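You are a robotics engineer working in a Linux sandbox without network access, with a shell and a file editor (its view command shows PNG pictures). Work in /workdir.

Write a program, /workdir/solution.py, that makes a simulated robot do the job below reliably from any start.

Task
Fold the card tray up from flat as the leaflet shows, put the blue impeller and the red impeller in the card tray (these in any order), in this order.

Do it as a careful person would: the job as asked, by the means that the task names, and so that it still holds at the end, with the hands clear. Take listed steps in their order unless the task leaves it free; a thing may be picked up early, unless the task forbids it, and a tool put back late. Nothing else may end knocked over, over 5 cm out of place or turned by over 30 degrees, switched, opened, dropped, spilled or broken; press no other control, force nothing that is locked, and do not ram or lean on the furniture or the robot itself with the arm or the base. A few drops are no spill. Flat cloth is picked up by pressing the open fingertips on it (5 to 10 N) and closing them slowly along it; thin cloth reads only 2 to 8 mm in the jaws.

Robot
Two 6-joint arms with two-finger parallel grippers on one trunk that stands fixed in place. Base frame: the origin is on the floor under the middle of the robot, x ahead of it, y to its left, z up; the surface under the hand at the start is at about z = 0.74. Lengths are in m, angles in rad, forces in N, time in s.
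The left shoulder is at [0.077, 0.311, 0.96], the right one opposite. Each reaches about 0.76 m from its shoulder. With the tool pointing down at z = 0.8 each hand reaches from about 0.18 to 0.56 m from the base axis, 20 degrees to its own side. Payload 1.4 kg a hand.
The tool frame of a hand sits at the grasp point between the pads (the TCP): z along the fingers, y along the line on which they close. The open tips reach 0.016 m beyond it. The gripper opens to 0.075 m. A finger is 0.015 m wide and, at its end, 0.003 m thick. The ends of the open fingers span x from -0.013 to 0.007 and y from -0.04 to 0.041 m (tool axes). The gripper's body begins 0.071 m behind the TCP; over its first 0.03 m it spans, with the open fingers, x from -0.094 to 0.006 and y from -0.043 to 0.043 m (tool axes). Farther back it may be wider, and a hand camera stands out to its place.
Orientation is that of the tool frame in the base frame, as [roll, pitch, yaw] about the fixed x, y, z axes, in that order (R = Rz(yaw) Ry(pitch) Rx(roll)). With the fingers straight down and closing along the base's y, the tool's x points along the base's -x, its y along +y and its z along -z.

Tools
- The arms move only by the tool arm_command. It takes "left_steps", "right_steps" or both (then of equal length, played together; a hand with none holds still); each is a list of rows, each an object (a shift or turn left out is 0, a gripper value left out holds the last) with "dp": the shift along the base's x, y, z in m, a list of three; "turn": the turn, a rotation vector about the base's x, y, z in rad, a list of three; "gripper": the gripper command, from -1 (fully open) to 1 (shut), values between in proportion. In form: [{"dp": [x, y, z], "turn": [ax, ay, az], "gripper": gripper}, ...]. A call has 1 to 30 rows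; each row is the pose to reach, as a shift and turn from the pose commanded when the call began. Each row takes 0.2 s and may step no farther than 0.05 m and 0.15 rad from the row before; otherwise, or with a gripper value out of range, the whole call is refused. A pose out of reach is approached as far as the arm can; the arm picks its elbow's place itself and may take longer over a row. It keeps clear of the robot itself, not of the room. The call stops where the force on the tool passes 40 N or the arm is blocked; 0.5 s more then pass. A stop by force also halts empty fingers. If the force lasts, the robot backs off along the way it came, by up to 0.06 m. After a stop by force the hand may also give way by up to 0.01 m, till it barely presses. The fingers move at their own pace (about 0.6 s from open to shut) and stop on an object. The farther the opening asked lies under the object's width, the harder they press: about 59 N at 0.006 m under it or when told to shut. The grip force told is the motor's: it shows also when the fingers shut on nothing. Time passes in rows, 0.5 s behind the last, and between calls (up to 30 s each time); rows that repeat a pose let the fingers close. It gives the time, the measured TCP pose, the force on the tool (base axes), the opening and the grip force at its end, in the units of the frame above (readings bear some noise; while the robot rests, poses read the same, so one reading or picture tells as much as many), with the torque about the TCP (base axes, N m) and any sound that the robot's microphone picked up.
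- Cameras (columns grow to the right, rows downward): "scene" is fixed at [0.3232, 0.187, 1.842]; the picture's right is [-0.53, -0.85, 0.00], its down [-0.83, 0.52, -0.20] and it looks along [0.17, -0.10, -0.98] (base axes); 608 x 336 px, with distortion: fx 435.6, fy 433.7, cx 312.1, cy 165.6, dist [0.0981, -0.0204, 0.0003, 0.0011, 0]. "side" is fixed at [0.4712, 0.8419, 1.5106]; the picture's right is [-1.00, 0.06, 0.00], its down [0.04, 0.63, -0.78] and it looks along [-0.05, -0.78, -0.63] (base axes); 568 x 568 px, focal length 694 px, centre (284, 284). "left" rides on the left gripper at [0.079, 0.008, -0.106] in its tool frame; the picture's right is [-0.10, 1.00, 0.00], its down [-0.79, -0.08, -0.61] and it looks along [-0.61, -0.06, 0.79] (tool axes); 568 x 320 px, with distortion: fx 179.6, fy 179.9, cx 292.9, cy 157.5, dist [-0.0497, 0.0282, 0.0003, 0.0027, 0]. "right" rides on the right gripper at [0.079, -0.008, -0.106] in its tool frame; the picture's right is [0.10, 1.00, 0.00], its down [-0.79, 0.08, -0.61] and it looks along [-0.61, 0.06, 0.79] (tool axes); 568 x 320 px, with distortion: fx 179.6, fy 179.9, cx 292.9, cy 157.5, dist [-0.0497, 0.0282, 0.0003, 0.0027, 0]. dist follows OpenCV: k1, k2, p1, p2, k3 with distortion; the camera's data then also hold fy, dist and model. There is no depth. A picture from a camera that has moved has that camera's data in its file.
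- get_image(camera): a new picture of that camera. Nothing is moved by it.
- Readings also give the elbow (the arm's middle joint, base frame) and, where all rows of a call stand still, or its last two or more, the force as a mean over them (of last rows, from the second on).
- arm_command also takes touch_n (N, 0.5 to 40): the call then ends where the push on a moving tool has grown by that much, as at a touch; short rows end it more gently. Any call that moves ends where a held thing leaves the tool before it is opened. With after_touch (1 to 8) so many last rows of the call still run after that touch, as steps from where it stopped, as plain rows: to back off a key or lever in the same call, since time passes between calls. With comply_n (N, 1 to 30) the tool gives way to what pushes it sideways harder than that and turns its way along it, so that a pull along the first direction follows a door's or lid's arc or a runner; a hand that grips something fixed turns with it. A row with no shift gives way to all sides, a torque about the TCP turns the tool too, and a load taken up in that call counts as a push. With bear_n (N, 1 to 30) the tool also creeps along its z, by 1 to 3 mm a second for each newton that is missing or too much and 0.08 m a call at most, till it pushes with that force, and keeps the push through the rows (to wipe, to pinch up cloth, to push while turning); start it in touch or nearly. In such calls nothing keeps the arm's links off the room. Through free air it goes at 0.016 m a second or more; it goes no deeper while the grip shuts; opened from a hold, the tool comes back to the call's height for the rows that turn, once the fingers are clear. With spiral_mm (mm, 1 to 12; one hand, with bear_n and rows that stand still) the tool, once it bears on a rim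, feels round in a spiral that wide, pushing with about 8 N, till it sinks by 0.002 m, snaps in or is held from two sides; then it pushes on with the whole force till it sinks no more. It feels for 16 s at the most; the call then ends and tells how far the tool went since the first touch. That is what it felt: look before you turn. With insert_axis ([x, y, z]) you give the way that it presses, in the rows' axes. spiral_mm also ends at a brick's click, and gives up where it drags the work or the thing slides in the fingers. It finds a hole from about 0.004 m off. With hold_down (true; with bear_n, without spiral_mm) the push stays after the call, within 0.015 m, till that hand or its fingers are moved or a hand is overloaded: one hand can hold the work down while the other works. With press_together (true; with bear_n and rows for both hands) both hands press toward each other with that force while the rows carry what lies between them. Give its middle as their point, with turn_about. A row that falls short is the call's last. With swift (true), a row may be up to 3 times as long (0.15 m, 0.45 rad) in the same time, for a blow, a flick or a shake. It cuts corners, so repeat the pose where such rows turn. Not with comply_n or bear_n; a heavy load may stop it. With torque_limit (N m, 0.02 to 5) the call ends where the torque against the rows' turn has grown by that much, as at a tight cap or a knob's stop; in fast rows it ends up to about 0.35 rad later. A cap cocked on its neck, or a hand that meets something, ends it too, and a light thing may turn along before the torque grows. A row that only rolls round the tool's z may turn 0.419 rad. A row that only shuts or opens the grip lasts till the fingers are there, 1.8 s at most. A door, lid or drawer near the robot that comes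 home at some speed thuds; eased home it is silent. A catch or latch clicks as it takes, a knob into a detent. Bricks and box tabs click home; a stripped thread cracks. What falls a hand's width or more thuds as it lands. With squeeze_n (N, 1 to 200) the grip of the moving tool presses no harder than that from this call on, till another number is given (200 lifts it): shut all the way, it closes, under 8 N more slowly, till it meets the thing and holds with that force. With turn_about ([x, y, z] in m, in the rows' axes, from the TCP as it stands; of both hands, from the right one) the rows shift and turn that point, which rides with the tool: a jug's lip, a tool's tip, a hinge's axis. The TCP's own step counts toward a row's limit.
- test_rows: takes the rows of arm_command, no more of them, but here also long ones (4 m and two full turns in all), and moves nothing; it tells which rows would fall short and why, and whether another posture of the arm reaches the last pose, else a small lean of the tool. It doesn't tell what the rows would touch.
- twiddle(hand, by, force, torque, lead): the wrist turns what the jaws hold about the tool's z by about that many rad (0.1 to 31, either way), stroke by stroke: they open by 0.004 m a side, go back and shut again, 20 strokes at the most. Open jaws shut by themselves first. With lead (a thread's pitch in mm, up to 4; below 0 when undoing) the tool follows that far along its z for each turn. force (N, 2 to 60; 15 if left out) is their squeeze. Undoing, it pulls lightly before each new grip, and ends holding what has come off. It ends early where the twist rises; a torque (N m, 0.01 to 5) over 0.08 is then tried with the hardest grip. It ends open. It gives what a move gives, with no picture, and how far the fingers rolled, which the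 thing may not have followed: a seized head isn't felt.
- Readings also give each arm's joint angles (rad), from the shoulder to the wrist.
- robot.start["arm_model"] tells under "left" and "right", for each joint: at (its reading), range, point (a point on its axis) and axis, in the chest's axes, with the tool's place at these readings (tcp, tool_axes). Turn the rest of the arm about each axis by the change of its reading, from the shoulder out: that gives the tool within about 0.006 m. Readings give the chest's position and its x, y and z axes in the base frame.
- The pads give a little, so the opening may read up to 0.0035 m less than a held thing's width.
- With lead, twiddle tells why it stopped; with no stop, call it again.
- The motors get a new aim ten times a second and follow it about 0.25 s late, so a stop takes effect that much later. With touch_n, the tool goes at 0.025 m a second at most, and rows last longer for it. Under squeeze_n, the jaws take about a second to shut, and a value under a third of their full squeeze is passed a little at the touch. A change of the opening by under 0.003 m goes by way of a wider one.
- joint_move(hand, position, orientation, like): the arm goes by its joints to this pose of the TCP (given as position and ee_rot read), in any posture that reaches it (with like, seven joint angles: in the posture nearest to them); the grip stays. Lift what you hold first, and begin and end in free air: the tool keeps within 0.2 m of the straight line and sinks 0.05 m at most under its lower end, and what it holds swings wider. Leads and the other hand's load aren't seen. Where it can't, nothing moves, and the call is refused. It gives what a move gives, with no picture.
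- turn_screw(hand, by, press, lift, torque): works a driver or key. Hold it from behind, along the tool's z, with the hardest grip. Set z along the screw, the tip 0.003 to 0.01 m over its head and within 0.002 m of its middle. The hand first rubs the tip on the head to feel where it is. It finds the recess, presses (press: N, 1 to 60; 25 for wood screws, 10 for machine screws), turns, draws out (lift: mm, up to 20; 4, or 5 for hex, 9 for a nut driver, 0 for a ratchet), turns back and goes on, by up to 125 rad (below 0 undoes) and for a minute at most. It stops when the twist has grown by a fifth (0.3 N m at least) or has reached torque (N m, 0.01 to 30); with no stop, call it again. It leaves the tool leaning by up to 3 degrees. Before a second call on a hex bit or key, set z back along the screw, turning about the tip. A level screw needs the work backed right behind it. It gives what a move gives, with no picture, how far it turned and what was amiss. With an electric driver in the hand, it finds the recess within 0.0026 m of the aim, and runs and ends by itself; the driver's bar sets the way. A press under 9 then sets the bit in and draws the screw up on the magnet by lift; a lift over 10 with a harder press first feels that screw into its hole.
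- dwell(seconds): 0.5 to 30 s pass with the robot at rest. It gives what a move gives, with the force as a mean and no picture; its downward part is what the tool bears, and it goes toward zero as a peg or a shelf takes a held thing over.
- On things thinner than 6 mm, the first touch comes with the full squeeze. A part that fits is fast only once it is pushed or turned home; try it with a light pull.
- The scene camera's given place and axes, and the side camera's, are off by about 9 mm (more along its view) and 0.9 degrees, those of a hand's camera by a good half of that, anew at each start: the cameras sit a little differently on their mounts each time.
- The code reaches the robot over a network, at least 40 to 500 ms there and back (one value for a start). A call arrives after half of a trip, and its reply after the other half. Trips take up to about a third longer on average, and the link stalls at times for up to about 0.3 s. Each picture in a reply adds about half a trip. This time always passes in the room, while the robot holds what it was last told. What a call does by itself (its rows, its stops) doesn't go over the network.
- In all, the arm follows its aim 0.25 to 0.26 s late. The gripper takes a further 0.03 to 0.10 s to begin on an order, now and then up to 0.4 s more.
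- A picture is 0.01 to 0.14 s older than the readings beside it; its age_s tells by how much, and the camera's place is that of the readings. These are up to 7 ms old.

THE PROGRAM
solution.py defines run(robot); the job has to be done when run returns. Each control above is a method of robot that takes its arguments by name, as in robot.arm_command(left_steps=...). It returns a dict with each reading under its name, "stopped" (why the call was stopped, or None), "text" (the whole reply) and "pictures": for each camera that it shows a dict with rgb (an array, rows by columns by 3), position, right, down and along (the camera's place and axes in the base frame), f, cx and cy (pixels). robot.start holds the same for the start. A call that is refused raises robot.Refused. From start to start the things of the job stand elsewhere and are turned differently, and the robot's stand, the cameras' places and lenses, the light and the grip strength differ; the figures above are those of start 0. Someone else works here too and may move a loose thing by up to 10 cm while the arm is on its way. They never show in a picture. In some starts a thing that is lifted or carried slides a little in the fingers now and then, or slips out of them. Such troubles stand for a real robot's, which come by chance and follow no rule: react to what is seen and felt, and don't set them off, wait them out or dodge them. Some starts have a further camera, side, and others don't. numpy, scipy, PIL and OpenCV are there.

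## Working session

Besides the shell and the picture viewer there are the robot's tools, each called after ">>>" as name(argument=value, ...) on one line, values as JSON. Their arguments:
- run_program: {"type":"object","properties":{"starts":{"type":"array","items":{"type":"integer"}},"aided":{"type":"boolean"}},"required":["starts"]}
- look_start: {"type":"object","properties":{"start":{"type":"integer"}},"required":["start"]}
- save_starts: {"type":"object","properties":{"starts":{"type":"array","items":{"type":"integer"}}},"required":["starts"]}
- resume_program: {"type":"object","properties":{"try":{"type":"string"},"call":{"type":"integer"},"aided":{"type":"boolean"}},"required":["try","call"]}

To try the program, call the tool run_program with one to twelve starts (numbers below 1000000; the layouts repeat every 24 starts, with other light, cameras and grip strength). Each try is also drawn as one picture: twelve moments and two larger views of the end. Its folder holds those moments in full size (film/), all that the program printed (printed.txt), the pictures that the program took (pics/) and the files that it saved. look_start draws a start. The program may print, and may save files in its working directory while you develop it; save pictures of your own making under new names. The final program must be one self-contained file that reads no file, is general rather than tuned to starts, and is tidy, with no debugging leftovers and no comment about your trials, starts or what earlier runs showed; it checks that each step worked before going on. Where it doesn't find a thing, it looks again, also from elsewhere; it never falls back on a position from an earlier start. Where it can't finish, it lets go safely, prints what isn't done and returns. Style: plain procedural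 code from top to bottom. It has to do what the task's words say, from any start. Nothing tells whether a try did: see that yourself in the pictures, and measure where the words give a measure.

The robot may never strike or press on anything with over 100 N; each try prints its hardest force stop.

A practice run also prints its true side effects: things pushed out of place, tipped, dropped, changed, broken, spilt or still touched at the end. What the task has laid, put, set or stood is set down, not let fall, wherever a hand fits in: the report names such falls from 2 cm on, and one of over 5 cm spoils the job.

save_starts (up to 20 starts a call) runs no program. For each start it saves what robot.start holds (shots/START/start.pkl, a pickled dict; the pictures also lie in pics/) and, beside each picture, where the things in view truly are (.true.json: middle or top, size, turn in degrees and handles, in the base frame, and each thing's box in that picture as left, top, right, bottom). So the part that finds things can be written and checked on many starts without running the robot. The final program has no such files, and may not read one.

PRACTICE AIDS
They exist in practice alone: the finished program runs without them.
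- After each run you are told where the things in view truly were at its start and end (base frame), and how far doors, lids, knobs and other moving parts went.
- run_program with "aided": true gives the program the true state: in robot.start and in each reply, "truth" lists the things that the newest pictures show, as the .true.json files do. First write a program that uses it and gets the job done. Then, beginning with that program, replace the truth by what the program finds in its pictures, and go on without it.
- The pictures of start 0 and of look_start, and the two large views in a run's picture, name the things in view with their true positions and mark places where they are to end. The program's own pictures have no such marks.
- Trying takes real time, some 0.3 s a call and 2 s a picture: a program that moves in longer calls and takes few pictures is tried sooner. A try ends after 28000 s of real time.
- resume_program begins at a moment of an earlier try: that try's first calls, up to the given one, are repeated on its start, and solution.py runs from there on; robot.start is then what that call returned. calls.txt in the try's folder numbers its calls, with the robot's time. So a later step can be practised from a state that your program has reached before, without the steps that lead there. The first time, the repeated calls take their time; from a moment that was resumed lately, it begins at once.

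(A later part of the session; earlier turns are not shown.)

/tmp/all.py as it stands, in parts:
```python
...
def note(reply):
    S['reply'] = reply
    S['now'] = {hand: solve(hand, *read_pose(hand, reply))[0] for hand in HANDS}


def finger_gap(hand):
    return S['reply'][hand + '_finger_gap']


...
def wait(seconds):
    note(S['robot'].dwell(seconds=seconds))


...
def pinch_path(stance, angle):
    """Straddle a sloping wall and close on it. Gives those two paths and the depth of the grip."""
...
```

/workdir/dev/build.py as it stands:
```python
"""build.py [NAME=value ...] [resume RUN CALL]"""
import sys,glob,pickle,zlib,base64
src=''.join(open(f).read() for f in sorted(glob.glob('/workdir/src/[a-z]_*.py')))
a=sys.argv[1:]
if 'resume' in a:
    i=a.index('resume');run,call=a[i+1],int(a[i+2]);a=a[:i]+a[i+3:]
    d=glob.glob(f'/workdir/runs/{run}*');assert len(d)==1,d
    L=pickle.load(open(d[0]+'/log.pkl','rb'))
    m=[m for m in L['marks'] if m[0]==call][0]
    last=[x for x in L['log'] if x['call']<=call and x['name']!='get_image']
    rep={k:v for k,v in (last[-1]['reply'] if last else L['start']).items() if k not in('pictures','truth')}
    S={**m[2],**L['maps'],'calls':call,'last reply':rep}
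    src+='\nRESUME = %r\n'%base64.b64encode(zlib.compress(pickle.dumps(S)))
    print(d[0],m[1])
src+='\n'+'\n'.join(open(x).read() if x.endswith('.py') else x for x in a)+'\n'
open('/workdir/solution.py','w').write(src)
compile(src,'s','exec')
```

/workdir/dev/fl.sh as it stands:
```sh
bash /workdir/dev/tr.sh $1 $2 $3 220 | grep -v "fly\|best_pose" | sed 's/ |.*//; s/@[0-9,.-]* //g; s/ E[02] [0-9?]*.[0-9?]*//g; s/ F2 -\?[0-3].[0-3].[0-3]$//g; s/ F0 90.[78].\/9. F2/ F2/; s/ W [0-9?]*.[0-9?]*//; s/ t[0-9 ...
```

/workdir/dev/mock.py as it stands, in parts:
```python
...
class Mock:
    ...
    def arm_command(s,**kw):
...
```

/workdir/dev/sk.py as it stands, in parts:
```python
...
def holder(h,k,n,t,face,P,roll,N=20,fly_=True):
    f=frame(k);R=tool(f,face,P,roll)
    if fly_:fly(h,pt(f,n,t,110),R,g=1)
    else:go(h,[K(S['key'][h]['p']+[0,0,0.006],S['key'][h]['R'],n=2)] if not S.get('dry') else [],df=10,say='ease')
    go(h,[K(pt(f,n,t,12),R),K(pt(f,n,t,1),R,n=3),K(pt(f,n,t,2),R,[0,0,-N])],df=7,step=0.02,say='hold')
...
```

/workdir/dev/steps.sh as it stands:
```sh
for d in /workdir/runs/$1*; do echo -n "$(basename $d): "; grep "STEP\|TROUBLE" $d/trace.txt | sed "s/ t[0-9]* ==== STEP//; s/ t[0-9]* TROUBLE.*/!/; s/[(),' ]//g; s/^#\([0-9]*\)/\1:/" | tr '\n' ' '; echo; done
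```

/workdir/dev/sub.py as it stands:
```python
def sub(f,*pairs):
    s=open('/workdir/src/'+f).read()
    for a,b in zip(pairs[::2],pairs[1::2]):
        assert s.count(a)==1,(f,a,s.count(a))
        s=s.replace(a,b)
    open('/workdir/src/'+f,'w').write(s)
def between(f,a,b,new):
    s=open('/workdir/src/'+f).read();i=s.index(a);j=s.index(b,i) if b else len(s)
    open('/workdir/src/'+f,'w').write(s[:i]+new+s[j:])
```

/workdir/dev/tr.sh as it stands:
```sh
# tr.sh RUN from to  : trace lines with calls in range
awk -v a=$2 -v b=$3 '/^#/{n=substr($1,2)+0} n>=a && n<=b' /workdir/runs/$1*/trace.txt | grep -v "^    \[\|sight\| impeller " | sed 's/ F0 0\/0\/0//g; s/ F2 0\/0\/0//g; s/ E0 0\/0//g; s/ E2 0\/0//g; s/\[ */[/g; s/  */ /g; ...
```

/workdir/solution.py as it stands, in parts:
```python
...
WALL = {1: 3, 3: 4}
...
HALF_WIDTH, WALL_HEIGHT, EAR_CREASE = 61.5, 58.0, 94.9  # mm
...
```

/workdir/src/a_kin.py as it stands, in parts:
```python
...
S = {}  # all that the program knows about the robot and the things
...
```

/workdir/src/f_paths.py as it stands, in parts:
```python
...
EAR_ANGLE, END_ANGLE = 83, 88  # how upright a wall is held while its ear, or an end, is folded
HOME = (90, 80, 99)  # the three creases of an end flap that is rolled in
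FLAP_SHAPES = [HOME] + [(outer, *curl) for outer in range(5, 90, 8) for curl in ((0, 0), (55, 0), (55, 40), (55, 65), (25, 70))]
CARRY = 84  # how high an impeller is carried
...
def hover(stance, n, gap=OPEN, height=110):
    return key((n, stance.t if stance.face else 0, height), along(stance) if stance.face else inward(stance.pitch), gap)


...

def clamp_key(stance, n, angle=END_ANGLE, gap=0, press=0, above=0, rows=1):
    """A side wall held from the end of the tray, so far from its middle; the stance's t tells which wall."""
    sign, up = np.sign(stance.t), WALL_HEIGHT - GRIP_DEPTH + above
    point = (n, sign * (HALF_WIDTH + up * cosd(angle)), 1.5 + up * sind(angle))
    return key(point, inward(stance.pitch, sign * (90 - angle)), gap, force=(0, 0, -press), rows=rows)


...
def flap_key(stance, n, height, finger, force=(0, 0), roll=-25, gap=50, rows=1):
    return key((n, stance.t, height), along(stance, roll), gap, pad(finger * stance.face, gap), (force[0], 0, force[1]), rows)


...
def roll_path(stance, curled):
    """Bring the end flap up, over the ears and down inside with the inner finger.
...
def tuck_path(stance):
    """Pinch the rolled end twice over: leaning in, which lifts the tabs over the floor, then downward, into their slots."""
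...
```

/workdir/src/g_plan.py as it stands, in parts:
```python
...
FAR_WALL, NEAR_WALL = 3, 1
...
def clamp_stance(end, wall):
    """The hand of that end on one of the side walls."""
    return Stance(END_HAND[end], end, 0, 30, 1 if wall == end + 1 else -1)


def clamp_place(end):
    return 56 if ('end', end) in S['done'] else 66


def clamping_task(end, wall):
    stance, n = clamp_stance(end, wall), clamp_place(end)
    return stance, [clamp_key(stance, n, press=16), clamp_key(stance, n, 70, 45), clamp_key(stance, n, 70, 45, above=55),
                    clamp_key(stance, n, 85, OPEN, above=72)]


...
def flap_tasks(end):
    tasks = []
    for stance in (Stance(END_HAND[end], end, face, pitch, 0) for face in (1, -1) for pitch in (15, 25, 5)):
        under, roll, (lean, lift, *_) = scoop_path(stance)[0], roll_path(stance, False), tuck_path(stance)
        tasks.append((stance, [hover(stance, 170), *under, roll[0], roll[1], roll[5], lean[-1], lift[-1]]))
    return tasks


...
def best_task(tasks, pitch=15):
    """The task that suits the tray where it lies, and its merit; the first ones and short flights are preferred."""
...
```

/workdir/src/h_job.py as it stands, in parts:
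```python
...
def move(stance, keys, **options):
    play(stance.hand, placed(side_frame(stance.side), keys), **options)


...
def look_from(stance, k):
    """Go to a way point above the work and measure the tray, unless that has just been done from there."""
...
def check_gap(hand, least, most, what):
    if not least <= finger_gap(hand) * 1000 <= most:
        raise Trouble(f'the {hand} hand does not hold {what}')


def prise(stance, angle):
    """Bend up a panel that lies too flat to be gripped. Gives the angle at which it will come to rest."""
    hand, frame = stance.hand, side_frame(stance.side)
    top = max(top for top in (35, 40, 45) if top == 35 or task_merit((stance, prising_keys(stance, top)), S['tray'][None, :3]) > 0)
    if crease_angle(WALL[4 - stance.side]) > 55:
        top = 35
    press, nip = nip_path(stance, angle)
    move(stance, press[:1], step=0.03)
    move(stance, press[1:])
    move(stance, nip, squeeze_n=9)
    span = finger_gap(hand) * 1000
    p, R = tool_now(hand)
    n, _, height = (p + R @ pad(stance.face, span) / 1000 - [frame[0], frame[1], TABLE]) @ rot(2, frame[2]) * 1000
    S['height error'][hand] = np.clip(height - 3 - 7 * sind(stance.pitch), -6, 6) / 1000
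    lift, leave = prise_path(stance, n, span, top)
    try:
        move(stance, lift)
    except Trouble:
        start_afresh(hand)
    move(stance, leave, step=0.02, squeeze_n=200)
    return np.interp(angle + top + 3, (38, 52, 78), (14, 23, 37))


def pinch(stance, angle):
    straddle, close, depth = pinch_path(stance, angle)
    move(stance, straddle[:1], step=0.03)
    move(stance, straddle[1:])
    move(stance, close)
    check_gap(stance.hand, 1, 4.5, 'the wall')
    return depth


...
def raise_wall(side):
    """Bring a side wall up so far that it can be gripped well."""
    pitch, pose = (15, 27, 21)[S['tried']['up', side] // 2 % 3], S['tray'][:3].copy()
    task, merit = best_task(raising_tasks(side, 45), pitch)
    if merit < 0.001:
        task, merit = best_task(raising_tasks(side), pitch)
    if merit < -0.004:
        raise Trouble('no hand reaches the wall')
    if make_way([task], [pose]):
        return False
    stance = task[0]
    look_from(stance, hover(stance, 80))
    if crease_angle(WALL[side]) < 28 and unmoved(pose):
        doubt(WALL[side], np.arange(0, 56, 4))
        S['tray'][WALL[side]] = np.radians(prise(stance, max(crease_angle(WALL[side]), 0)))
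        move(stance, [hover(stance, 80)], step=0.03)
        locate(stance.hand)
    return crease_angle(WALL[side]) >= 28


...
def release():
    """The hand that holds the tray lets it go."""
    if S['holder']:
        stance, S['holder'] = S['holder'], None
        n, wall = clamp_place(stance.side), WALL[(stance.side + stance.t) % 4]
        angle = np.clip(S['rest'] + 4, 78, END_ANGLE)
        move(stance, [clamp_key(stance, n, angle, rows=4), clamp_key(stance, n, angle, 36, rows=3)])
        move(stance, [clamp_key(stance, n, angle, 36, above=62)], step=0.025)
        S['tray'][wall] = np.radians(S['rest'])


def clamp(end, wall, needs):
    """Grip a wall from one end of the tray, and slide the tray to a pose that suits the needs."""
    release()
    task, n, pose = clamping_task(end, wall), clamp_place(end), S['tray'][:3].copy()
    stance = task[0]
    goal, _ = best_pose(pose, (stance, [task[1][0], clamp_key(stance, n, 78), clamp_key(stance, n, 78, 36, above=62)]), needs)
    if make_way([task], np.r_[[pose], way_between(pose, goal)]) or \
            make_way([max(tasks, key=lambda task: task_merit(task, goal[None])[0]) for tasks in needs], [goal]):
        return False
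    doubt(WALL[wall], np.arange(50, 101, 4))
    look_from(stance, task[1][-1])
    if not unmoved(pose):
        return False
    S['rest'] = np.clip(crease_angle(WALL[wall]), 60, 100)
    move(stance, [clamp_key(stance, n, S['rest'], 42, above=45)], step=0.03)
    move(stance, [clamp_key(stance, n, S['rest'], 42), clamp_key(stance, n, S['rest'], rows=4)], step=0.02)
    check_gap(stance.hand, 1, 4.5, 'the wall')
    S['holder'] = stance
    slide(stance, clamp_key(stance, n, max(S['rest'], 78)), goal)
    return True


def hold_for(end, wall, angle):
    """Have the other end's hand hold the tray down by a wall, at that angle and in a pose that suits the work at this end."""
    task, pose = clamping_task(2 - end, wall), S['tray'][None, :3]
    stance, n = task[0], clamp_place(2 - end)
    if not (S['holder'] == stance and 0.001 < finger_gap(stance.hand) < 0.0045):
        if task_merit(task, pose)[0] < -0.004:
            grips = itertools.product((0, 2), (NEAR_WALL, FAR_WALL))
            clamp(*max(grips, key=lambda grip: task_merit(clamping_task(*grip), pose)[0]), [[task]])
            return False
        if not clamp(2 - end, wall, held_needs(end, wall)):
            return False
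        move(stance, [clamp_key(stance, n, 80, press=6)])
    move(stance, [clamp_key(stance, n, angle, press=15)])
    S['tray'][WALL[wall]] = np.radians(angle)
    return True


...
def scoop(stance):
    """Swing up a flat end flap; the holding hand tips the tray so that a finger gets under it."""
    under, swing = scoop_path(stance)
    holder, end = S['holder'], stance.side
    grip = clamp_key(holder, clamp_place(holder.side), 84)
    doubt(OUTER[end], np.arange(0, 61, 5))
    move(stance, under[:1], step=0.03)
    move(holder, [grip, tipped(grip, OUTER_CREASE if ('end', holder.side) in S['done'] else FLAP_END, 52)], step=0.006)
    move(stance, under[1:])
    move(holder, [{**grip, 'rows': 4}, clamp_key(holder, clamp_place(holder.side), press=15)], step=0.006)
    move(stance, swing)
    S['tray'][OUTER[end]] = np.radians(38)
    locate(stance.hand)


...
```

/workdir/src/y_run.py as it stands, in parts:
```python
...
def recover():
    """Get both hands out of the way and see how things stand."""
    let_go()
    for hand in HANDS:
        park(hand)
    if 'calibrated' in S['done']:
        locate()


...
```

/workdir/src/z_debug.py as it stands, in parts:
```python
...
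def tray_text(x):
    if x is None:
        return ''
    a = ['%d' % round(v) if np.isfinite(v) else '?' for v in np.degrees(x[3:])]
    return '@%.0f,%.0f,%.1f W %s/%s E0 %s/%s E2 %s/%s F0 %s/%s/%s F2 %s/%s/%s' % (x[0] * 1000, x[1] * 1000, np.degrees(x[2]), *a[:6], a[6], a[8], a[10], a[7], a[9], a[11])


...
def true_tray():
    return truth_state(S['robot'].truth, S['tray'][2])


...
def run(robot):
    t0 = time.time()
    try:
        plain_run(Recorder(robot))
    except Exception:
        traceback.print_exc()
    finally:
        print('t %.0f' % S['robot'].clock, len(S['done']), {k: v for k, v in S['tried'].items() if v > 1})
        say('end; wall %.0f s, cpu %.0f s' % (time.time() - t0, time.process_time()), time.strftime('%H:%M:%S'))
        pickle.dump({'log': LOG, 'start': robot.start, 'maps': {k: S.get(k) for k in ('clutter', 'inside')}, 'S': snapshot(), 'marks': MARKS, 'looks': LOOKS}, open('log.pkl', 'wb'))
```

```bash
cd /workdir; bash dev/steps.sh 048 | cut -c1-330 | sed 's/wall/w/g; s/calibrated/cal/'; for s in 0 3 4 8 9; do echo "-- $s"; grep -h -B5 "TROUBLE.*hold the wall" runs/048_start$s/trace.txt | grep "LOOK\|gap.*\|TROUBLE" | grep -v TROUBLE | sed 's/\[ */[/g; s/  */ /g; s/ move to//; s/ E0.*//; s/@[0-9,.-]* //' | awk 'NR<=4' | cut -c1-120; done
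```

```text
048_start0: 0:cal 56:up1 69:up1 78:up1 88:fetch 107:up3 121:up3 130:w3 137:! 141:w3 148:! 152:w3 169:w1 187:ear23 209:ear21 233:ear03 257:ear01 281:end0 310:end2 354:end2 366:end2 378:blue 394:red 
048_start1: 0:cal 42:up1 55:up1 64:up1 73:fetch 81:fetch 98:up3 112:up3 121:up3 130:w3 149:w1 169:ear23 192:ear21 216:ear03 240:ear01 264:end0 296:end2 341:end2 353:end2 365:blue 377:! 381:blue 390:! 394:blue 403:! 407:blue 416:! 420:blue 429:! 
048_start2: 0:cal 56:up3 64:up3 78:up3 87:w3 99:up1 112:up1 121:up1 130:up1 139:up1 142:! 147:up1 160:w1 173:ear23 196:ear21 220:ear03 244:ear01 268:end0 297:end2 337:blue 353:red 
048_start3: 0:cal 56:up3 69:up3 78:up3 87:w3 99:up1 112:up1 121:up1 130:up1 139:up1 148:w1 151:! 155:w1 162:! 166:w1 186:ear23 210:ear21 234:ear03 258:ear01 282:end0 311:end2 351:blue 367:red 
048_start4: 0:cal 56:up1 69:up1 78:up1 87:fetch 95:! 99:fetch 106:! 110:fetch 127:up3 143:up3 152:w3 169:w1 187:ear23 209:ear21 233:ear03 257:ear01 281:end0 307:end2 344:blue 360:red 
048_start5: 0:cal 55:up3 68:up3 77:w3 89:up1 102:up1 111:up1 120:up1 129:up1 138:w1 151:ear23 173:ear21 197:ear03 221:ear01 245:end0 274:end2 317:blue 334:red 
048_start6: 0:cal 50:up1 58:up1 71:up1 80:up1 89:fetch 102:up3 116:up3 125:w3 142:w1 160:ear23 182:ear21 206:ear03 230:ear01 254:end0 283:end2 320:blue 336:red 
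048_start7: 0:cal 51:up3 65:up3 74:w3 87:up1 101:up1 110:up1 119:up1 128:up1 137:w1 158:ear23 181:ear21 205:ear03 229:ear01 253:end0 282:end2 322:blue 338:red 348:red 
048_start8: 0:cal 50:up3 63:up3 72:w3 79:! 83:w3 100:up1 113:up1 122:up1 131:up1 140:up1 149:w1 152:! 156:w1 175:ear23 199:ear21 223:ear03 247:ear01 271:end0 303:end2 344:blue 360:red 
048_start9: 0:cal 49:up3 57:up3 71:up3 80:w3 83:! 88:w3 95:! 99:w3 106:! 110:w3 117:! 121:w3 129:w3 136:! 
-- 0
#134 t215 LOOK q0.89 [0 -1 0] {} | true W 40/31
#135 t217 r [-45 -136 61] err [-2 1 -1] F [0 0 0] gap 44.9/0 W 40/31
#136 t220 r [-45 -110 31] err [0 1 -3] F [0 0 0] gap 44.9/0 W 40/31
#137 t222 r [-45 -87 53] err [3 0 0] F [0 0 -8] gap 5.9/15 W 39/51
-- 3
#149 t247 r [0 136 56] err [-1 1 1] F [1 0 -1] gap 44.8/0 W 32/85
#150 t249 r [0 112 28] err [0 3 -4] F [1 0 0] gap 44.8/0 W 32/85
#151 t252 r [0 87 53] err [-6 3 -10] F [0 -1 -4] gap 7.3/6 W 54/84
#159 t265 LOOK q0.98 [0 -1 0] {} | true W 32/84
-- 4
#92 t167 LOOK q0.97 [1 -1 0] {} | true W 35/0
#93 t170 l [0 136 66] err [-1 0 1] F [0 -1 -1] gap 45.5/0 W 35/0
#94 t172 l [0 109 33] err [1 1 -2] F [1 1 2] gap 45.5/0 W 35/0
#95 t175 l [0 87 54] err [1 5 -3] F [0 0 -4] gap 7.3/5 W 56/0
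-- 8
#76 t128 LOOK q1.00 [0 -2 0] {} | true W 0/31
#77 t130 r [-45 -136 53] err [-3 -1 1] F [0 0 -1] gap 44.9/0 W 0/31
#78 t133 r [-45 -112 27] err [-3 0 0] F [1 0 -1] gap 44.9/0 W 0/31
#79 t136 r [-45 -87 53] err [-3 0 -2] F [-1 0 -4] gap 5.7/10 W 0/54
-- 9
#81 t151 r [0 -136 57] err [-5 4 -10] F [1 0 -2] gap 44.5/0 W 0/26
#82 t153 r [0 -111 29] err [-3 -2 -7] F [1 0 -3] gap 44.5/0 W 0/26
#83 t156 r [0 -87 53] err [0 1 -7] F [0 1 -9] gap 7.0/11 W 0/49
#92 t171 LOOK q0.98 [-1 0 0] {} | true W 0/29
```

```bash
cd /workdir; bash dev/tr.sh 048_start9 57 137 170 | grep -v "best_pose\|fly" | sed 's/| true//; s/ E0.*//' | cut -c1-125 | head -64
```

```text
#57 t113 l set_down to [204 170 124] err [1 2 -2] F [0 0 1] gap 31.6/0 @488,-79,38.0 W 0/0 E2 ?/0
#57 t113 set down ('left', 'red', np.float64(-19.707985037440437), 15, array([0.54, 0.18]), 0)
#57 t113 ==== -> False
#57 t113 ==== STEP ('up', 3)
#62 t121 LOOK q1.00 [0 0 0] {}  @488,-79,38.0 W 0/0 F0 0/0/?
#63 t124 r [0 -125 16] err [-5 0 -1] F [0 0 1] gap 75.0/0 @488,-79,38.0 W 0/0 F0 0/0/?
#64 t126 r [0 -80 2] err [-3 -2 1] F [0 0 -16] gap 74.8/0 @488,-79,38.0 W 0/0
#65 t127 r [0 -83 2] err [-3 -2 2] F [1 0 -17] gap 63.0/6 @489,-80,38.0 W 0/0
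 ** ['stopped in row 11 (right hand): the force on the tool passed its limit at 40 N (the readings are from after the stop); 
#67 t132 r [0 -60 40] err [-4 5 -6] F [1 -1 -3] gap 75.0/0 @487,-76,38.0 W 0/14
#68 t134 r [0 -80 110] err [-3 7 -6] F [0 -1 0] gap 75.0/0 @487,-76,38.0 W 0/14 F0 0/0/?
#71 t134 LOOK q1.00 [0 0 0] {}  @487,-76,38.0 W 0/14 F0 0/0/?
#71 t134 ==== -> False
#71 t134 ==== STEP ('up', 3)
#72 t136 r [0 -126 33] err [-2 5 -10] F [-1 -1 3] gap 75.0/0 @487,-76,38.0 W 0/14 F0 0/0/?
#73 t139 r [0 -82 2] err [-4 3 2] F [1 0 -19] gap 74.5/0 @487,-76,38.0 W 0/14 F0 0/0/?
#74 t140 r [0 -85 2] err [-4 -3 1] F [2 0 -20] gap 54.9/1 @489,-78,38.4 W 0/15
#75 t143 r [0 -67 3] err [-4 7 1] F [2 0 -18] gap 52.6/10 @489,-78,38.4 W 0/62 F0 0/0/?
#76 t146 r [0 -67 40] err [-6 5 -8] F [1 -1 -2] gap 74.5/0 @488,-77,38.2 W 0/26 F0 0/0/?
#77 t147 r [0 -80 110] err [-2 3 -5] F [1 -1 -2] gap 74.5/0 @488,-77,38.2 W 0/26 F0 0/0/?
#80 t147 LOOK q1.00 [0 0 0] {}  @488,-77,38.2 W 0/26 F0 0/0/?
#80 t147 ==== -> True
#80 t147 ==== STEP ('wall', 3)
#81 t151 r [0 -136 57] err [-5 4 -10] F [1 0 -2] gap 44.5/0 @488,-77,38.2 W 0/26
#82 t153 r [0 -111 29] err [-3 -2 -7] F [1 0 -3] gap 44.5/0 @488,-77,38.2 W 0/26
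#83 t156 r [0 -87 53] err [0 1 -7] F [0 1 -9] gap 7.0/11 @479,-70,40.3 W 0/49
#83 t156 TROUBLE the right hand does not hold the wall ['crease_wall', 'pinch', 'check_gap']
#88 t165 LOOK q1.00 [-1 0 0] {}  @465,-57,38.0 W ?/?
#88 t165 ==== STEP ('wall', 3)
#92 t171 LOOK q0.98 [-1 0 0] {}  @465,-57,38.2 W 0/29 F0 0/0/?
#93 t174 r [0 -136 55] err [-4 -1 -1] F [1 0 -1] gap 44.8/0 @465,-57,38.2 W 0/29
#94 t176 r [0 -112 28] err [-1 0 -6] F [0 0 1] gap 44.8/0 @465,-57,38.2 W 0/29
#95 t179 r [0 -87 53] err [-1 -1 -8] F [-1 0 -4] gap 7.8/7 @459,-52,38.4 W 0/51
#95 t179 TROUBLE the right hand does not hold the wall ['crease_wall', 'pinch', 'check_gap']
#99 t186 LOOK q1.00 [0 0 0] {}  @449,-42,37.0 W ?/?
#99 t186 ==== STEP ('wall', 3)
#103 t191 LOOK q1.00 [0 0 0] {}  @449,-42,37.2 W 0/29
#104 t194 r [0 -137 55] err [-4 -1 -2] F [0 0 1] gap 45.4/0 @449,-42,37.2 W 0/29
#105 t196 r [0 -112 27] err [0 0 -5] F [0 0 2] gap 45.4/0 @449,-42,37.2 W 0/29
#106 t199 r [0 -87 53] err [0 -4 -5] F [0 1 -5] gap 7.3/12 @444,-36,37.8 W 0/49
#106 t199 TROUBLE the right hand does not hold the wall ['crease_wall', 'pinch', 'check_gap']
#110 t205 LOOK q0.99 [0 0 0] {}  @438,-30,37.0 W ?/?
#110 t205 ==== STEP ('wall', 3)
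#114 t211 LOOK q0.98 [0 0 0] {}  @438,-30,36.9 W 0/29
#115 t213 r [0 -137 58] err [-2 0 -1] F [0 0 1] gap 45.9/0 @438,-30,36.9 W 0/29
#116 t216 r [0 -111 29] err [-1 -2 -5] F [0 0 1] gap 45.9/0 @438,-30,36.9 W 0/29
#117 t219 r [0 -87 53] err [-1 -4 -6] F [0 1 -6] gap 7.8/10 @434,-25,38.2 W 0/49
#117 t219 TROUBLE the right hand does not hold the wall ['crease_wall', 'pinch', 'check_gap']
#121 t225 LOOK q0.81 [0 0 0] {}  @425,-17,36.0 W ?/?
#121 t225 ==== STEP ('wall', 3)
#124 t234 r pick to [217 88 63] err [-3 5 -1] F [0 -1 0] gap 44.0/0 @425,-17,36.3 W 0/29 F2 0/0/?
#125 t237 r pick to [217 88 41] err [2 6 2] F [-3 -1 1] gap 10.4/60 @425,-17,36.3 W 0/29 F2 0/0/?
#126 t239 r pick to [217 88 125] err [-6 4 -14] F [-1 -1 2] gap 10.4/59 @425,-17,36.3 W 0/29 F2 0/0/?
#127 t244 r set_down to [-264 -355 125] err [-2 1 -8] F [0 0 2] gap 10.4/60 @425,-17,36.0 W ?/29
#128 t247 r set_down to [-264 -355 39] err [-1 1 1] F [1 0 -1] gap 10.4/60 @425,-17,36.0 W ?/29
#129 t249 r set_down to [-264 -355 125] err [1 0 -3] F [-1 0 0] gap 32.5/0 @425,-17,36.0 W ?/29
#129 t249 set down ('right', 'red', np.float64(45.851853985095275), 54, array([0.42, -0.46]), 0)
#129 t249 ==== -> False
#129 t249 ==== STEP ('wall', 3)
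#133 t254 LOOK q0.81 [0 0 0] {}  @425,-17,36.3 W 0/29
#134 t256 r [0 -137 59] err [-1 0 -1] F [0 0 0] gap 45.9/0 @425,-17,36.3 W 0/29
#135 t258 r [0 -111 30] err [-2 -1 -5] F [0 0 1] gap 45.9/0 @425,-17,36.3 W 0/29
#136 t262 r [0 -87 53] err [0 -3 -6] F [0 0 -5] gap 8.1/9 @420,-12,38.0 W 0/49
#136 t262 TROUBLE the right hand does not hold the wall ['crease_wall', 'pinch', 'check_gap']
```

```bash
cd /workdir; cat > dev/x6.py <<'E'
def pinch(stance, angle):
    straddle, close, depth = pinch_path(stance, angle)
    move(stance, straddle[:1], step=0.03)
    move(stance, straddle[1:])
    for k in close:
        move(stance, [k])
    def show(w):
        print(w, round(finger_gap(stance.hand) * 1000, 1), S['reply'][stance.hand + '_finger_force'], tray_text(true_tray())[:30])
    def grip(gs, **kw):
        note(S['robot'].arm_command(**{stance.hand + '_steps': [{'dp': [0, 0, 0], 'turn': [0, 0, 0], 'gripper': g} for g in gs]}, **kw))
        show((gs, kw))
    show('closed')
    wait(2); show('waited')
    grip([1, 1, 1])
    grip([0.98, 0.98, 1, 1])
    grip([0.88, 0.88, 1, 1])
    grip([1, 1, 1], squeeze_n=40)
    grip([0.7, 0.7, 1, 1, 1], squeeze_n=200)
    raise SystemError
E
python3 dev/build.py dev/x6.py resume 048_start9 80
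```

```text
/workdir/runs/048_start9 ('wall', 3)
```

>>> resume_program(try="048_start9", call=80, aided=true)

```text
start 9: the program ran to its end; ended at 181 s after 16 calls; force stops 1, the hardest at 40 N; side effects: sample tray front is still touched; picture: runs/049_start9/film.png
truly, at the start (base frame, m): card tray middle [0.488, -0.079, 0.741], turned 38.0 degrees; blue impeller middle [0.358, -0.311, 0.763], turned -79.0 degrees; card tray inside top [0.486, -0.076, 0.743], turned 38.0 degrees; red impeller middle [0.478, 0.1, 0.763], turned 60.0 degrees; card tray left inner wall middle [0.337, -0.197, 0.741], turned to 0.0 degrees (shut 90.0, open 0.0); card tray left wall top middle [0.362, -0.178, 0.741], turned to 0.0 degrees (shut 90.0, open 0.0); card tray left front ear middle [0.446, -0.225, 0.741], turned to 0.0 degrees (shut 90.0, open 0.0)
truly, at the end (base frame, m): card tray middle [0.461, -0.046, 0.741], turned 39.0 degrees; blue impeller middle [0.358, -0.311, 0.763], turned -79.0 degrees; card tray inside top [0.459, -0.042, 0.743], turned 39.0 degrees; red impeller middle [0.545, 0.181, 0.763], turned 60.0 degrees; card tray front wall middle [0.516, -0.112, 0.758], turned to 33.4 degrees (shut 90.0, open 0.0); card tray left front ear middle [0.42, -0.188, 0.757], turned to 0.0 degrees (shut 90.0, open 0.0); card tray right front ear middle [0.61, -0.034, 0.757], turned to 0.0 degrees (shut 90.0, open 0.0); card tray left outer wall middle [0.363, -0.126, 0.742], turned to 0.0 degrees (shut 90.0, open 0.0); card tray right outer wall middle [0.56, 0.035, 0.742], turned to 0.0 degrees (shut 90.0, open 0.0); card tray left wall top middle [0.337, -0.146, 0.742], turned to -0.0 degrees (shut 90.0, open 0.0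); leaflet middle [0.685, -0.269, 0.873], turned -145.0 degrees; card tray right wall top middle [0.585, 0.055, 0.742], turned to -0.0 degrees (shut 90.0, open 0.0); card tray back wall middle [0.404, 0.025, 0.742], turned to 1.0 degrees (shut 90.0, open 0.0); card tray left inner wall middle [0.313, -0.166, 0.742], turned to -0.0 degrees (shut 90.0, open 0.0); card tray right inner wall middle [0.61, 0.075, 0.742], turned to 0.0 degrees (shut 90.0, open 0.0); card tray left back ear middle [0.31, -0.053, 0.742], turned to 0.1 degrees (shut 90.0, open 0.0)
truly, parts that move: card tray left inner wall turns from 90 (shut) to 0 (open) degrees: 0 at the start, 0 to 0 on the way, -0 at the end; card tray left wall top turns from 90 (shut) to 0 (open) degrees: 0 at the start, 0 to 0 on the way, -0 at the end; card tray left front ear turns from 90 (shut) to 0 (open) degrees: 0 at the start, 0 to 0 on the way, 0 at the end; card tray back wall turns from 90 (shut) to 0 (open) degrees: 0 at the start, 0 to 1 on the way, 1 at the end; card tray left back ear turns from 90 (shut) to 0 (open) degrees: 0 at the start, 0 to 0.1 on the way, 0.1 at the end; card tray left outer wall turns from 90 (shut) to 0 (open) degrees: 0 at the start, 0 to 0.4 on the way, 0 at the end; card tray right back ear turns from 90 (shut) to 0 (open) degrees: 0 at the start, 0 to 0 on the way, 0 at the end; card tray right outer wall turns from 90 (shut) to 0 (open) degrees: 0 at the start, 0 to 0.2 on the way, 0 at the end
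closed 7.6 10.6 @479,-68,40.5 W 0/48 E0 ?/0 E2
waited 7.6 11.1 @479,-68,40.7 W 0/48 E0 ?/0 E2
([1, 1, 1], {}) 7.6 11.0 @479,-68,40.7 W 0/48 E0 ?/0 E2
([0.98, 0.98, 1, 1], {}) 7.6 10.4 @478,-68,40.5 W 0/48 E0 ?/0 E2
([0.88, 0.88, 1, 1], {}) 4.5 4.9 @476,-66,40.0 W 1/54 E0 ?/0 E2
([1, 1, 1], {'squeeze_n': 40}) 2.2 37.0 @479,-67,39.4 W 1/60 E0 ?/0 E2
([0.7, 0.7, 1, 1, 1], {'squeeze_n': 200}) 2.2 60.0 @461,-46,39.0 W 1/33 E0 ?/0 E2
Traceback (most recent call last):
  File "solution.py", line 2020, in run
    plain_run(Recorder(robot))
    ~~~~~~~~~^^^^^^^^^^^^^^^^^
  File "solution.py", line 1840, in run
    work()
    ~~~~^^
  File "solution.py", line 1827, in work
    fold_walls()
    ~~~~~~~~~~^^
  File "solution.py", line 1820, in fold_walls
    persist(('wall', FAR_WALL), crease_wall, FAR_WALL, 150, 80, wall_needs(NEAR_WALL))
    ~~~~~~~^^^^^^^^^^^^^^^^^^^^^^^^^^^^^^^^^^^^^^^^^^^^^^^^^^^^^^^^^^^^^^^^^^^^^^^^^^^
  File "solution.py", line 1992, in persist
    plain_persist(name, marked, *details)
    ~~~~~~~~~~~~~^^^^^^^^^^^^^^^^^^^^^^^^
  File "solution.py", line 1806, in persist
    if step(*details):
       ~~~~^^^^^^^^^^
  File "solution.py", line 1984, in marked
    ok = step(*a)
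  File "solution.py", line 1459, in crease_wall
    depth = pinch(stance, crease_angle(WALL[side]))
  File "solution.py", line 2048, in pinch
    raise SystemError
SystemError
t 181 2 {('up', 3): 3, ('wall', 3): 2}
```

```bash
cd /workdir; bash dev/tr.sh 048_start0 318 366 220 | grep -v "fly\|best_pose" | sed 's/| true//; s/@[0-9,.-]* //g; s/ F0 90.[78].\/9. F2/ F2/; s/ t[0-9]* / /; s/ E0 [0-9?]*.[0-9?]*//' | cut -c1-120 | head -42; echo; bash dev/tr.sh 048_start1 304 341 220 | grep -v "fly\|best_pose" | sed 's/| true//; s/@[0-9,.-]* //g; s/ F0 90.[78].\/9. F2/ F2/; s/ t[0-9]* / /; s/ E0 [0-9?]*.[0-9?]*//' | cut -c1-120 | head -24
```

```text
#318 l [56 63 78] err [0 0 3] F [0 0 0] gap 41.9/0 W 88/86 E2 84/78 F2 0/1/1
#319 l [56 62 33] err [1 1 -2] F [1 0 1] gap 2.0/59 W 88/86 E2 84/78 F2 0/1/1
#320 l slide to [59 56 33] err [0 1 -2] F [0 0 1] gap 2.0/59 W 89/86 E2 84/78 F2 0/1/1
#321 l [56 67 33] err [1 1 -2] F [0 0 -5] gap 2.0/58 W 89/86 E2 84/78 F2 0/1/1
#322 l [56 63 33] err [2 1 -2] F [0 0 -15] gap 2.0/59 W 89/86 E2 84/78 F2 1/1/1
#326 LOOK q0.77 [0 0 -1] {5: (81, 89), 9: (102, 89)}  W 89/86 E2 84/78 F2 1/1/1
#327 r [-240 0 45] err [0 0 -1] F [0 0 0] gap 70.0/0 W 89/86 E2 84/78 F2 1/1/1
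#328 l [62 65 40] err [2 2 -1] F [0 0 2] gap 2.0/59 W 89/86 E2 84/78 F2 1/1/1
#329 r [-192 0 14] err [0 1 0] F [0 0 0] gap 70.0/0 W 89/86 E2 84/78 F2 1/1/1
#330 l [56 63 33] err [3 -1 -2] F [0 0 -16] gap 2.0/59 W 89/86 E2 84/78 F2 12/6/6
#331 r [-214 0 112] err [0 2 -2] F [0 0 0] gap 50.2/0 W 88/86 E2 84/84 F2 38/8/1
#334 LOOK q0.66 [-1 0 0] {6: (81, 89), 9: (110, 89)}  W 88/86 E2 84/84 F2 38/8/1
#335 r [-214 0 112] err [0 3 -2] F [0 0 0] gap 50.2/0 W 88/86 E2 84/84 F2 38/8/1
#336 r [-60 0 37] err [11 -1 5] F [0 0 -1] gap 50.2/0 W 88/86 E2 90/90 F2 90/99/17
#337 r [-80 0 22] err [7 -4 4] F [-1 0 -2] gap 33.0/1 W 88/86 E2 90/90 F2 90/98/58
#338 r [-90 0 24] err [0 -6 8] F [1 0 -4] gap 8.3/36 W 88/86 E2 90/90 F2 90/59/121
#339 r [-76 0 18] err [0 -2 -1] F [1 1 -1] gap 24.4/1 W 88/86 E2 89/89 F2 88/74/88
#340 r [-90 0 15] err [1 -1 0] F [0 0 -2] gap 8.3/59 W 89/86 E2 90/90 F2 90/70/110
#341 r [-76 0 18] err [0 4 -5] F [0 0 1] gap 24.4/0 W 88/86 E2 90/90 F2 90/70/109
#342 r [-90 0 15] err [-1 7 -8] F [-1 0 2] gap 8.3/59 W 88/86 E2 90/90 F2 90/72/108
#343 r [-79 0 16] err [-2 5 -7] F [0 0 2] gap 30.4/0 W 88/86 E2 90/90 F2 90/70/107
#344 r [-150 0 110] err [0 1 0] F [0 0 1] gap 74.9/0 W 88/86 E2 90/90 F2 90/70/107
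#347 LOOK q0.64 [0 -3 -1] {6: (79, 89), 8: (79, 89), 9: (103, 89), 12: (79, 69), 14: (99, 107)}  W 88/86 E2 90/90 F2 90/
#349 r [-94 0 62] err [1 2 1] F [0 0 -12] gap 0.0/45 W 88/86 E2 90/90 F2 90/70/106
#350 r [-94 0 92] err [1 1 2] F [0 0 -1] gap 0.0/45 W 88/86 E2 90/90 F2 90/70/107
#351 r [-94 -30 62] err [0 1 0] F [0 0 -15] gap 0.0/45 W 88/86 E2 90/90 F2 90/71/106
#352 r [-94 -30 92] err [-1 0 0] F [0 0 1] gap 0.0/45 W 88/86 E2 90/90 F2 90/70/106
#353 r [-94 30 62] err [0 2 1] F [0 0 -17] gap 0.0/45 W 88/86 E2 90/90 F2 90/70/106
#354 r [-94 30 92] err [-1 1 1] F [0 0 -1] gap 0.0/45 W 88/86 E2 90/90 F2 90/70/106
#354 ==== -> False
#354 ==== STEP ('end', 2)
#355 l [56 63 33] err [4 -2 -2] F [0 0 -16] gap 2.0/60 W 88/86 E2 90/90 F2 90/70/106
#359 LOOK q0.68 [0 -5 -1] {6: (77, 89), 8: (81, 89), 9: (103, 89), 12: (78, 69), 14: (99, 106)}  W 88/86 E2 90/90 F2 90/
#361 r [-94 0 62] err [1 2 -1] F [0 0 -11] gap 0.0/40 W 88/86 E2 84/85 F2 50/55/65
#362 r [-94 0 92] err [1 0 2] F [0 0 -1] gap 0.0/40 W 88/86 E2 84/85 F2 50/55/64
#363 r [-94 -30 62] err [0 1 -1] F [0 0 -15] gap 0.0/40 W 88/86 E2 84/85 F2 50/56/64
#364 r [-94 -30 92] err [-1 1 0] F [0 0 0] gap 0.0/40 W 88/87 E2 84/85 F2 50/56/64
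#365 r [-94 30 62] err [-1 1 -1] F [0 0 -15] gap 0.0/40 W 88/87 E2 84/85 F2 50/56/65
#366 r [-94 30 92] err [-1 0 2] F [0 0 -1] gap 0.0/40 W 88/87 E2 84/85 F2 49/56/64
#366 ==== -> False
#366 ==== STEP ('end', 2)

#304 LOOK q0.81 [0 0 0] {5: (82, 89), 7: (78, 66)}  W 88/86 E2 67/83 F2 1/1/1
#305 l [56 64 78] err [1 1 -1] F [0 0 0] gap 42.1/0 W 88/86 E2 67/83 F2 1/1/1
#306 l [56 62 33] err [2 1 -4] F [0 0 -1] gap 2.0/60 W 89/86 E2 67/83 F2 0/1/1
#307 l slide to [60 58 33] err [-1 0 -4] F [0 0 -1] gap 2.0/60 W 89/86 E2 67/83 F2 0/1/1
#308 l [56 67 33] err [-2 0 -3] F [1 1 -4] gap 2.0/60 W 89/86 E2 67/83 F2 0/1/1
#309 l [56 63 33] err [0 3 -5] F [-1 0 -17] gap 2.0/60 W 90/86 E2 67/83 F2 1/1/1
#313 LOOK q0.73 [-1 0 0] {5: (82, 89), 7: (78, 66)}  W 90/86 E2 67/83 F2 1/1/1
#314 r [-240 0 45] err [1 1 -2] F [-1 1 3] gap 69.8/0 W 90/86 E2 67/83 F2 1/1/1
#315 l [62 65 40] err [2 3 -4] F [0 0 1] gap 2.0/60 W 90/86 E2 67/83 F2 1/1/1
#316 r [-192 0 14] err [1 1 -2] F [-1 0 2] gap 69.8/0 W 90/86 E2 67/83 F2 1/1/1
#317 l [56 63 33] err [1 2 -4] F [0 0 -15] gap 2.0/61 W 90/86 E2 67/83 F2 12/6/6
#318 r [-214 0 112] err [-1 0 -1] F [0 0 0] gap 49.9/0 W 90/84 E2 69/83 F2 5/32/-1
#321 LOOK q0.72 [-1 0 1] {7: (77, 69), 9: (103, 89), 10: (32, 4), 12: (2, 32)}  W 90/84 E2 69/83 F2 5/32/-1
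#322 r [-214 0 112] err [0 5 -4] F [-1 0 1] gap 49.9/0 W 90/84 E2 69/83 F2 5/32/-1
#323 r [-60 0 37] err [9 2 -1] F [0 0 1] gap 49.9/0 W 90/84 E2 69/83 F2 5/32/-1
#324 r [-80 0 22] err [0 0 -2] F [0 0 1] gap 30.0/0 W 90/84 E2 69/83 F2 5/32/-1
#325 r [-90 0 24] err [6 0 0] F [-1 0 0] gap 2.0/60 W 90/84 E2 69/90 F2 5/32/-1
#326 r [-76 0 18] err [4 3 0] F [0 0 -1] gap 24.2/0 W 90/84 E2 69/84 F2 5/32/-1
#327 r [-90 0 15] err [2 2 -7] F [-1 1 1] gap 2.0/60 W 88/83 E2 80/86 F2 5/32/-1
#328 r [-76 0 18] err [3 2 0] F [0 0 -2] gap 24.2/0 W 89/84 E2 78/85 F2 5/32/-1
#329 r [-90 0 15] err [2 7 -8] F [-1 0 3] gap 2.0/60 W 89/84 E2 78/89 F2 5/32/-1
#330 r [-79 0 16] err [-1 5 -7] F [0 0 2] gap 30.0/0 W 89/84 E2 78/84 F2 5/32/-1
#331 r [-150 0 110] err [0 1 -2] F [0 0 1] gap 74.9/0 W 89/84 E2 78/84 F2 5/32/-1
#334 LOOK q0.64 [0 3 1] {9: (100, 89), 10: (86, 4), 12: (0, 32)}  W 89/84 E2 78/84 F2 5/32/-1
```

```bash
cd /workdir; cat > dev/an3.py <<'E'
import re,sys,glob
for d in sorted(glob.glob('/workdir/runs/'+sys.argv[1]+'*')):
    out=[];on=None
    for l in open(d+'/trace.txt'):
        m=re.search(r"STEP \('end', (\d)",l)
        if m: on=m.group(1);out.append('\n  E'+on+':');n=0
        elif 'STEP' in l: on=None
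        if on is None: continue
        if 'click' in l: out.append('*'*l.count('click'))
        m=re.search(r'to \[ *(-?\d+) +(-?\d+) +(-?\d+)\] err \[ *(-?\d+) +(-?\d+) +(-?\d+)\].*gap ([\d.]+)',l)
        if m:
            n,t,z=abs(int(m.group(1))),int(m.group(2)),int(m.group(3));f=re.search('F'+on+r' (\S+)',l);f=f.group(1) if f else '?'
            tag={(214,112):'sw',(80,22):'lean',(90,24):'L',(90,15):'S',(94,92):'P',(150,110):'off'}.get((n,z))
            if tag=='sw' and out[-1].startswith('sw'): continue
            if tag: out.append('%s(%s)%s'%(tag,m.group(6),f.replace('90/','')))
    print(d.split('/')[-1],' '.join(out))
E
python3 dev/an3.py 048 | cut -c1-200; grep -o "^#[0-9]* \|E2 [0-9]*/[0-9]*" runs/048_start1/trace.txt | paste -sd' ' | grep -o "#[0-9]*  E2 [0-9/]*" | awk '{if($3!=p)printf "%s %s, ",$1,$3; p=$3}' | cut -c1-700
```

```text
048_start0 
  E0: sw(-3)40/1/1 lean(5)99/59 off(0)78/101 ** P(2)80/99 
  E2: sw(-2)38/8/1 lean(4)98/58 L(8)59/121 S(0)70/110 S(-8)72/108 off(0)70/107 P(2)70/107 P(0)70/106 P(1)70/106 
  E2: P(2)50/55/64 P(0)50/56/64 P(2)49/56/64 
  E2: P(1)39/56/58 P(0)30/56/64 P(-1)30/56/64
048_start1 
  E0: sw(-3)39/1/1 lean(2)94/67 L(6)59/121 S(-6)75/105 S(-8)79/101 off(-3)79/100 ** P(-3)81/99 
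  E2: sw(-1)5/32/-1 lean(-2)5/32/-1 L(0)5/32/-1 S(-7)5/32/-1 S(-8)5/32/-1 off(-2)5/32/-1 P(0)5/32/-1 P(1)4/32/-1 P(1)4/32/-1 
  E2: P(0)4/32/-1 P(1)4/32/-1 P(1)4/32/-1 
  E2: P(2)4/32/-1 P(-2)4/32/-1 P(1)4/32/-1
048_start2 
  E0: sw(-2)40/1/1 lean(4)99/58 L(8)59/121 S(2)72/108 S(-5)77/104 off(0)77/102 ** P(1)80/99 
  E2: sw(-4)39/1/1 lean(4)99/59 L(8)59/121 S(0)72/109 S(-6)78/102 off(1)78/101 ** P(2)80/99
048_start3 
  E0: sw(-4)40/1/1 lean(5)99/58 off(1)79/100 ** P(0)80/99 
  E2: sw(-4)39/2/1 lean(1)97/62 L(5)59/121 S(-1)73/108 S(-7)73/107 off(0)74/105 ** P(1)80/99
048_start4 
  E0: sw(-1)39/1/1 lean(7)99/54 L(11)59/120 S(4)79/102 ** S(-8)82/99 off(0)81/98 
  E2: sw(-3)40/1/1 lean(2)99/59 L(5)59/121 S(-3)76/104 ** S(-10)81/100 off(-3)80/99
048_start5 
  E0: sw(-1)40/1/1 lean(5)99/57 off(0)74/105 ** P(0)80/99 
  E2: sw(-1)40/1/1 lean(5)99/58 off(0)78/101 ** P(0)80/99
048_start6 
  E0: sw(-5)40/1/1 lean(3)99/60 L(7)59/120 S(0)76/105 S(-9)80/101 off(-1)79/100 ** P(2)80/99 
  E2: sw(-2)40/1/1 lean(1)89/89/74 L(5)59/121 S(-2)80/101 ** S(-7)82/99 off(-1)82/98
048_start7 
  E0: sw(-3)39/1/1 lean(6)98/56 off(2)77/102 ** P(2)80/99 
  E2: sw(-2)40/1/1 lean(3)99/60 L(7)58/121 S(-1)72/108 S(0)72/108 off(-1)74/105 ** P(3)80/99
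048_start8 
  E0: sw(-3)39/1/1 lean(4)99/60 off(1)79/100 ** P(1)80/99 
  E2: sw(2)39/1/1 lean(6)89/72 off(5)78/101 ** P(4)80/99
048_start9 
#2 0/, #6 0/0, #186 103/0, #187 155/0, #188 84/0, #210 84/99, #211 84/154, #212 84/84, #225 67/83, #234 66/83, #258 67/83, #318 69/83, #325 69/90, #326 69/84, #327 80/86, #328 78/85, #329 78/89, #330 78/84, #337 78/83, #338 75/83, #341 75/82, #353 75/80, #361 75/78, #371 75/, #382 75/78, #384 75/, #395 75/78, #397 75/, #408 75/78, #410 75/, #421 75/78, #423 75/, 
```

```bash
cd /workdir; bash dev/tr.sh 048_start1 216 227 220 | sed 's/| true//; s/ t[0-9]* / /; s/ F[02] [0-9?/-]*//g' | cut -c1-130; for s in 0 2 3 4 5 6 7 8; do grep -o "E2 [0-9]*/[0-9]*" runs/048_start$s/trace.txt | uniq | awk '{printf "%s ",$2}' | cut -c1-110; echo; done
```

```text
#216 LOOK q0.66 [-1 2 0] {}  @381,12,83.9 W 84/85 E0 0/-14 E2 84/84
#216 ==== -> True
#216 ==== STEP ('ear', 0, 3)
#217 l [66 68 33] err [2 4 -4] F [0 0 -1] gap 35.9/0 @381,10,84.1 W 74/85 E0 0/-14 E2 84/84
#218 l [66 80 94] err [1 1 -1] F [-1 -1 -1] gap 35.9/0 @381,10,84.1 W 74/85 E0 0/-14 E2 84/84
#218 best_pose Stance(hand='right', side=2, face=0, pitch=30, t=1) [383. 15. 84.] 20
#219 fly left @381,10,84.1 W 74/85 E0 0/-14 E2 84/84
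#220 fly right @381,10,84.1 W 74/85 E0 0/-14 E2 84/84
#223 LOOK q0.71 [0 2 1] {}  @381,10,84.1 W 74/85 E0 0/-14 E2 84/84
#224 r [-66 -67 78] err [-2 2 -1] F [0 0 0] gap 41.7/0 @381,10,84.1 W 74/85 E0 0/-14 E2 84/84
#225 r [-66 -64 33] err [-1 3 -1] F [0 0 2] gap 2.0/60 @382,10,83.6 W 74/86 E0 0/-14 E2 67/83
#226 r slide to [-64 -63 33] err [-2 1 -1] F [0 0 1] gap 2.0/60 @382,10,83.9 W 74/86 E0 0/-14 E2 67/83
#227 r [-66 -67 33] err [-3 1 0] F [0 0 -6] gap 2.0/59 @382,10,84.1 W 74/81 E0 0/-14 E2 67/83
0/0 0/ 0/0 106/0 156/0 84/0 84/102 84/155 84/84 84/79 84/78 84/84 90/90 89/89 90/90 88/88 84/85 81/84 82/84 84

0/0 113/0 157/0 86/0 86/108 86/157 86/85 85/85 86/85 90/90 89/89 90/90 90/ 

0/0 0/ 0/0 0/ 0/0 0/ 0/0 0/ 0/0 103/0 156/0 84/0 84/100 84/153 84/83 84/78 84/84 90/90 89/89 90/90 

0/0 107/0 156/0 85/0 85/105 85/156 84/84 85/84 90/90 89/89 90/90 

0/ 0/0 0/ 0/0 0/ 0/0 0/ 0/0 0/ 0/0 0/ 0/0 109/0 156/0 84/0 84/107 84/159 84/86 90/90 89/89 90/90 90/ 

0/0 109/0 157/0 86/0 86/106 86/158 86/86 86/85 86/86 90/90 89/90 90/90 89/90 90/90 90/ 

0/0 108/0 157/0 85/0 85/105 85/156 84/84 85/84 90/90 89/89 90/90 89/89 90/90 90/ 90/90 90/ 90/90 90/ 90/90 

0/0 115/0 158/0 86/0 85/0 85/106 85/158 86/87 85/87 86/87 90/90 89/90 90/90 89/89 90/90 90/ 
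```

```bash
cd /workdir/dev; python3 - <<'E'
from sub import *
import re
for f in ('g_plan.py','h_job.py'):
    s=open('/workdir/src/'+f).read()
    s=s.replace('''def clamp_place(end):
    return 56 if ('end', end) in S['done'] else 66


''','')
    s=s.replace("    stance, n = clamp_stance(end, wall), clamp_place(end)\n","    stance = clamp_stance(end, wall)\n")
    s=s.replace("        n, wall = clamp_place(stance.side), WALL[(stance.side + stance.t) % 4]\n","        wall = WALL[(stance.side + stance.t) % 4]\n")
    s=s.replace("task, n, pose = clamping_task(end, wall), clamp_place(end), S['tray'][:3].copy()","task, pose = clamping_task(end, wall), S['tray'][:3].copy()")
    s=s.replace("    stance, n = task[0], clamp_place(2 - end)\n","    stance = task[0]\n")
    s=s.replace("clamp_key(stance, n, ","clamp_key(stance, ").replace("clamp_key(holder, clamp_place(holder.side), ","clamp_key(holder, ")
    open('/workdir/src/'+f,'w').write(s)
sub('f_paths.py','def clamp_key(stance, n, angle','def clamp_key(stance, angle',"A side wall held from the end of the tray, so far from its middle; the","A side wall held from the end of the tray; the","    point = (n, sign * (HALF_WIDTH + up","    point = (55, sign * (HALF_WIDTH + up",
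"for outer in range(5, 90, 8) for curl in ((0, 0), (55, 0), (55, 40), (55, 65), (25, 70))]","for outer in range(3, 62, 7)\n                        for curl in ((0, 0), (30, 0), (55, 0), (55, 40), (55, 62), (25, 70))]")
sub('h_job.py',"""    move(stance, close)
    check_gap(stance.hand, 1, 4.5, 'the wall')
""","""    move(stance, close)
    grip_wall(stance, close[-1])
""","def prise(stance",'''def grip_wall(stance, k):
    """The fingers stop where they first meet a wall; where that has given way, they are told to shut again."""
    for _ in range(3):
        if finger_gap(stance.hand) > 0.004:
            move(stance, [{**k, 'gap': 0.0045, 'rows': 3}, {**k, 'gap': 0, 'rows': 4}])
    check_gap(stance.hand, 1, 4.5, 'the wall')


def prise(stance''',"""rows=4)], step=0.02)
    check_gap(stance.hand, 1, 4.5, 'the wall')""","""rows=4)], step=0.02)
    grip_wall(stance, clamp_key(stance, S['rest']))""")
E
cd ..; grep -n "clamp_place\|clamp_key(stance, n" src/*.py; cat > dev/x7.py <<'E'
def roll_end(end):
    while not hold_for(end, NEAR_WALL, END_ANGLE):
        pass
    stance = best_task(flap_tasks(end))[0][0]
    hand = stance.hand
    look_from(stance, hover(stance, 170))
    scoop(stance)
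    roll, (lean, lift, ease, sink, leave) = roll_path(stance, False), tuck_path(stance)
    S['clicks'] = 0
    move(stance, roll[:1], step=0.025)
    move(stance, roll[1:])
    move(stance, lean)
    move(stance, lift)
    def at(n, height, roll, gap, force=(0, 0), rows=3, shut=False):
        return {**flap_key(stance, n, height, 1, force, roll, gap, rows), 'gap': 0 if shut else gap / 1000}
    move(stance, [at(89.5, 26, 0, 9, (0, 0), 3, True)], squeeze_n=SQ)
    for z, f in ((24, -4), (20, -8), (16, -8), (12, -8)):
        move(stance, [at(89.5, z, 0, 9, (0, f), 3, True)])
    move(stance, [at(89.5, 14, 0, 9, (0, 0), 3, True)])
    move(stance, leave[:1], squeeze_n=200)
    move(stance, leave[1:] + [hover(stance, 150)], step=0.025)
    raise SystemExit
E
python3 dev/build.py dev/x7.py SQ=7 resume 048_start0 310; sed -i 's/    except Exception:/    except SystemExit:\n        pass\n    except Exception:/' solution.py src/z_debug.py
```

```text
/workdir/runs/048_start0 ('end', 2)
```

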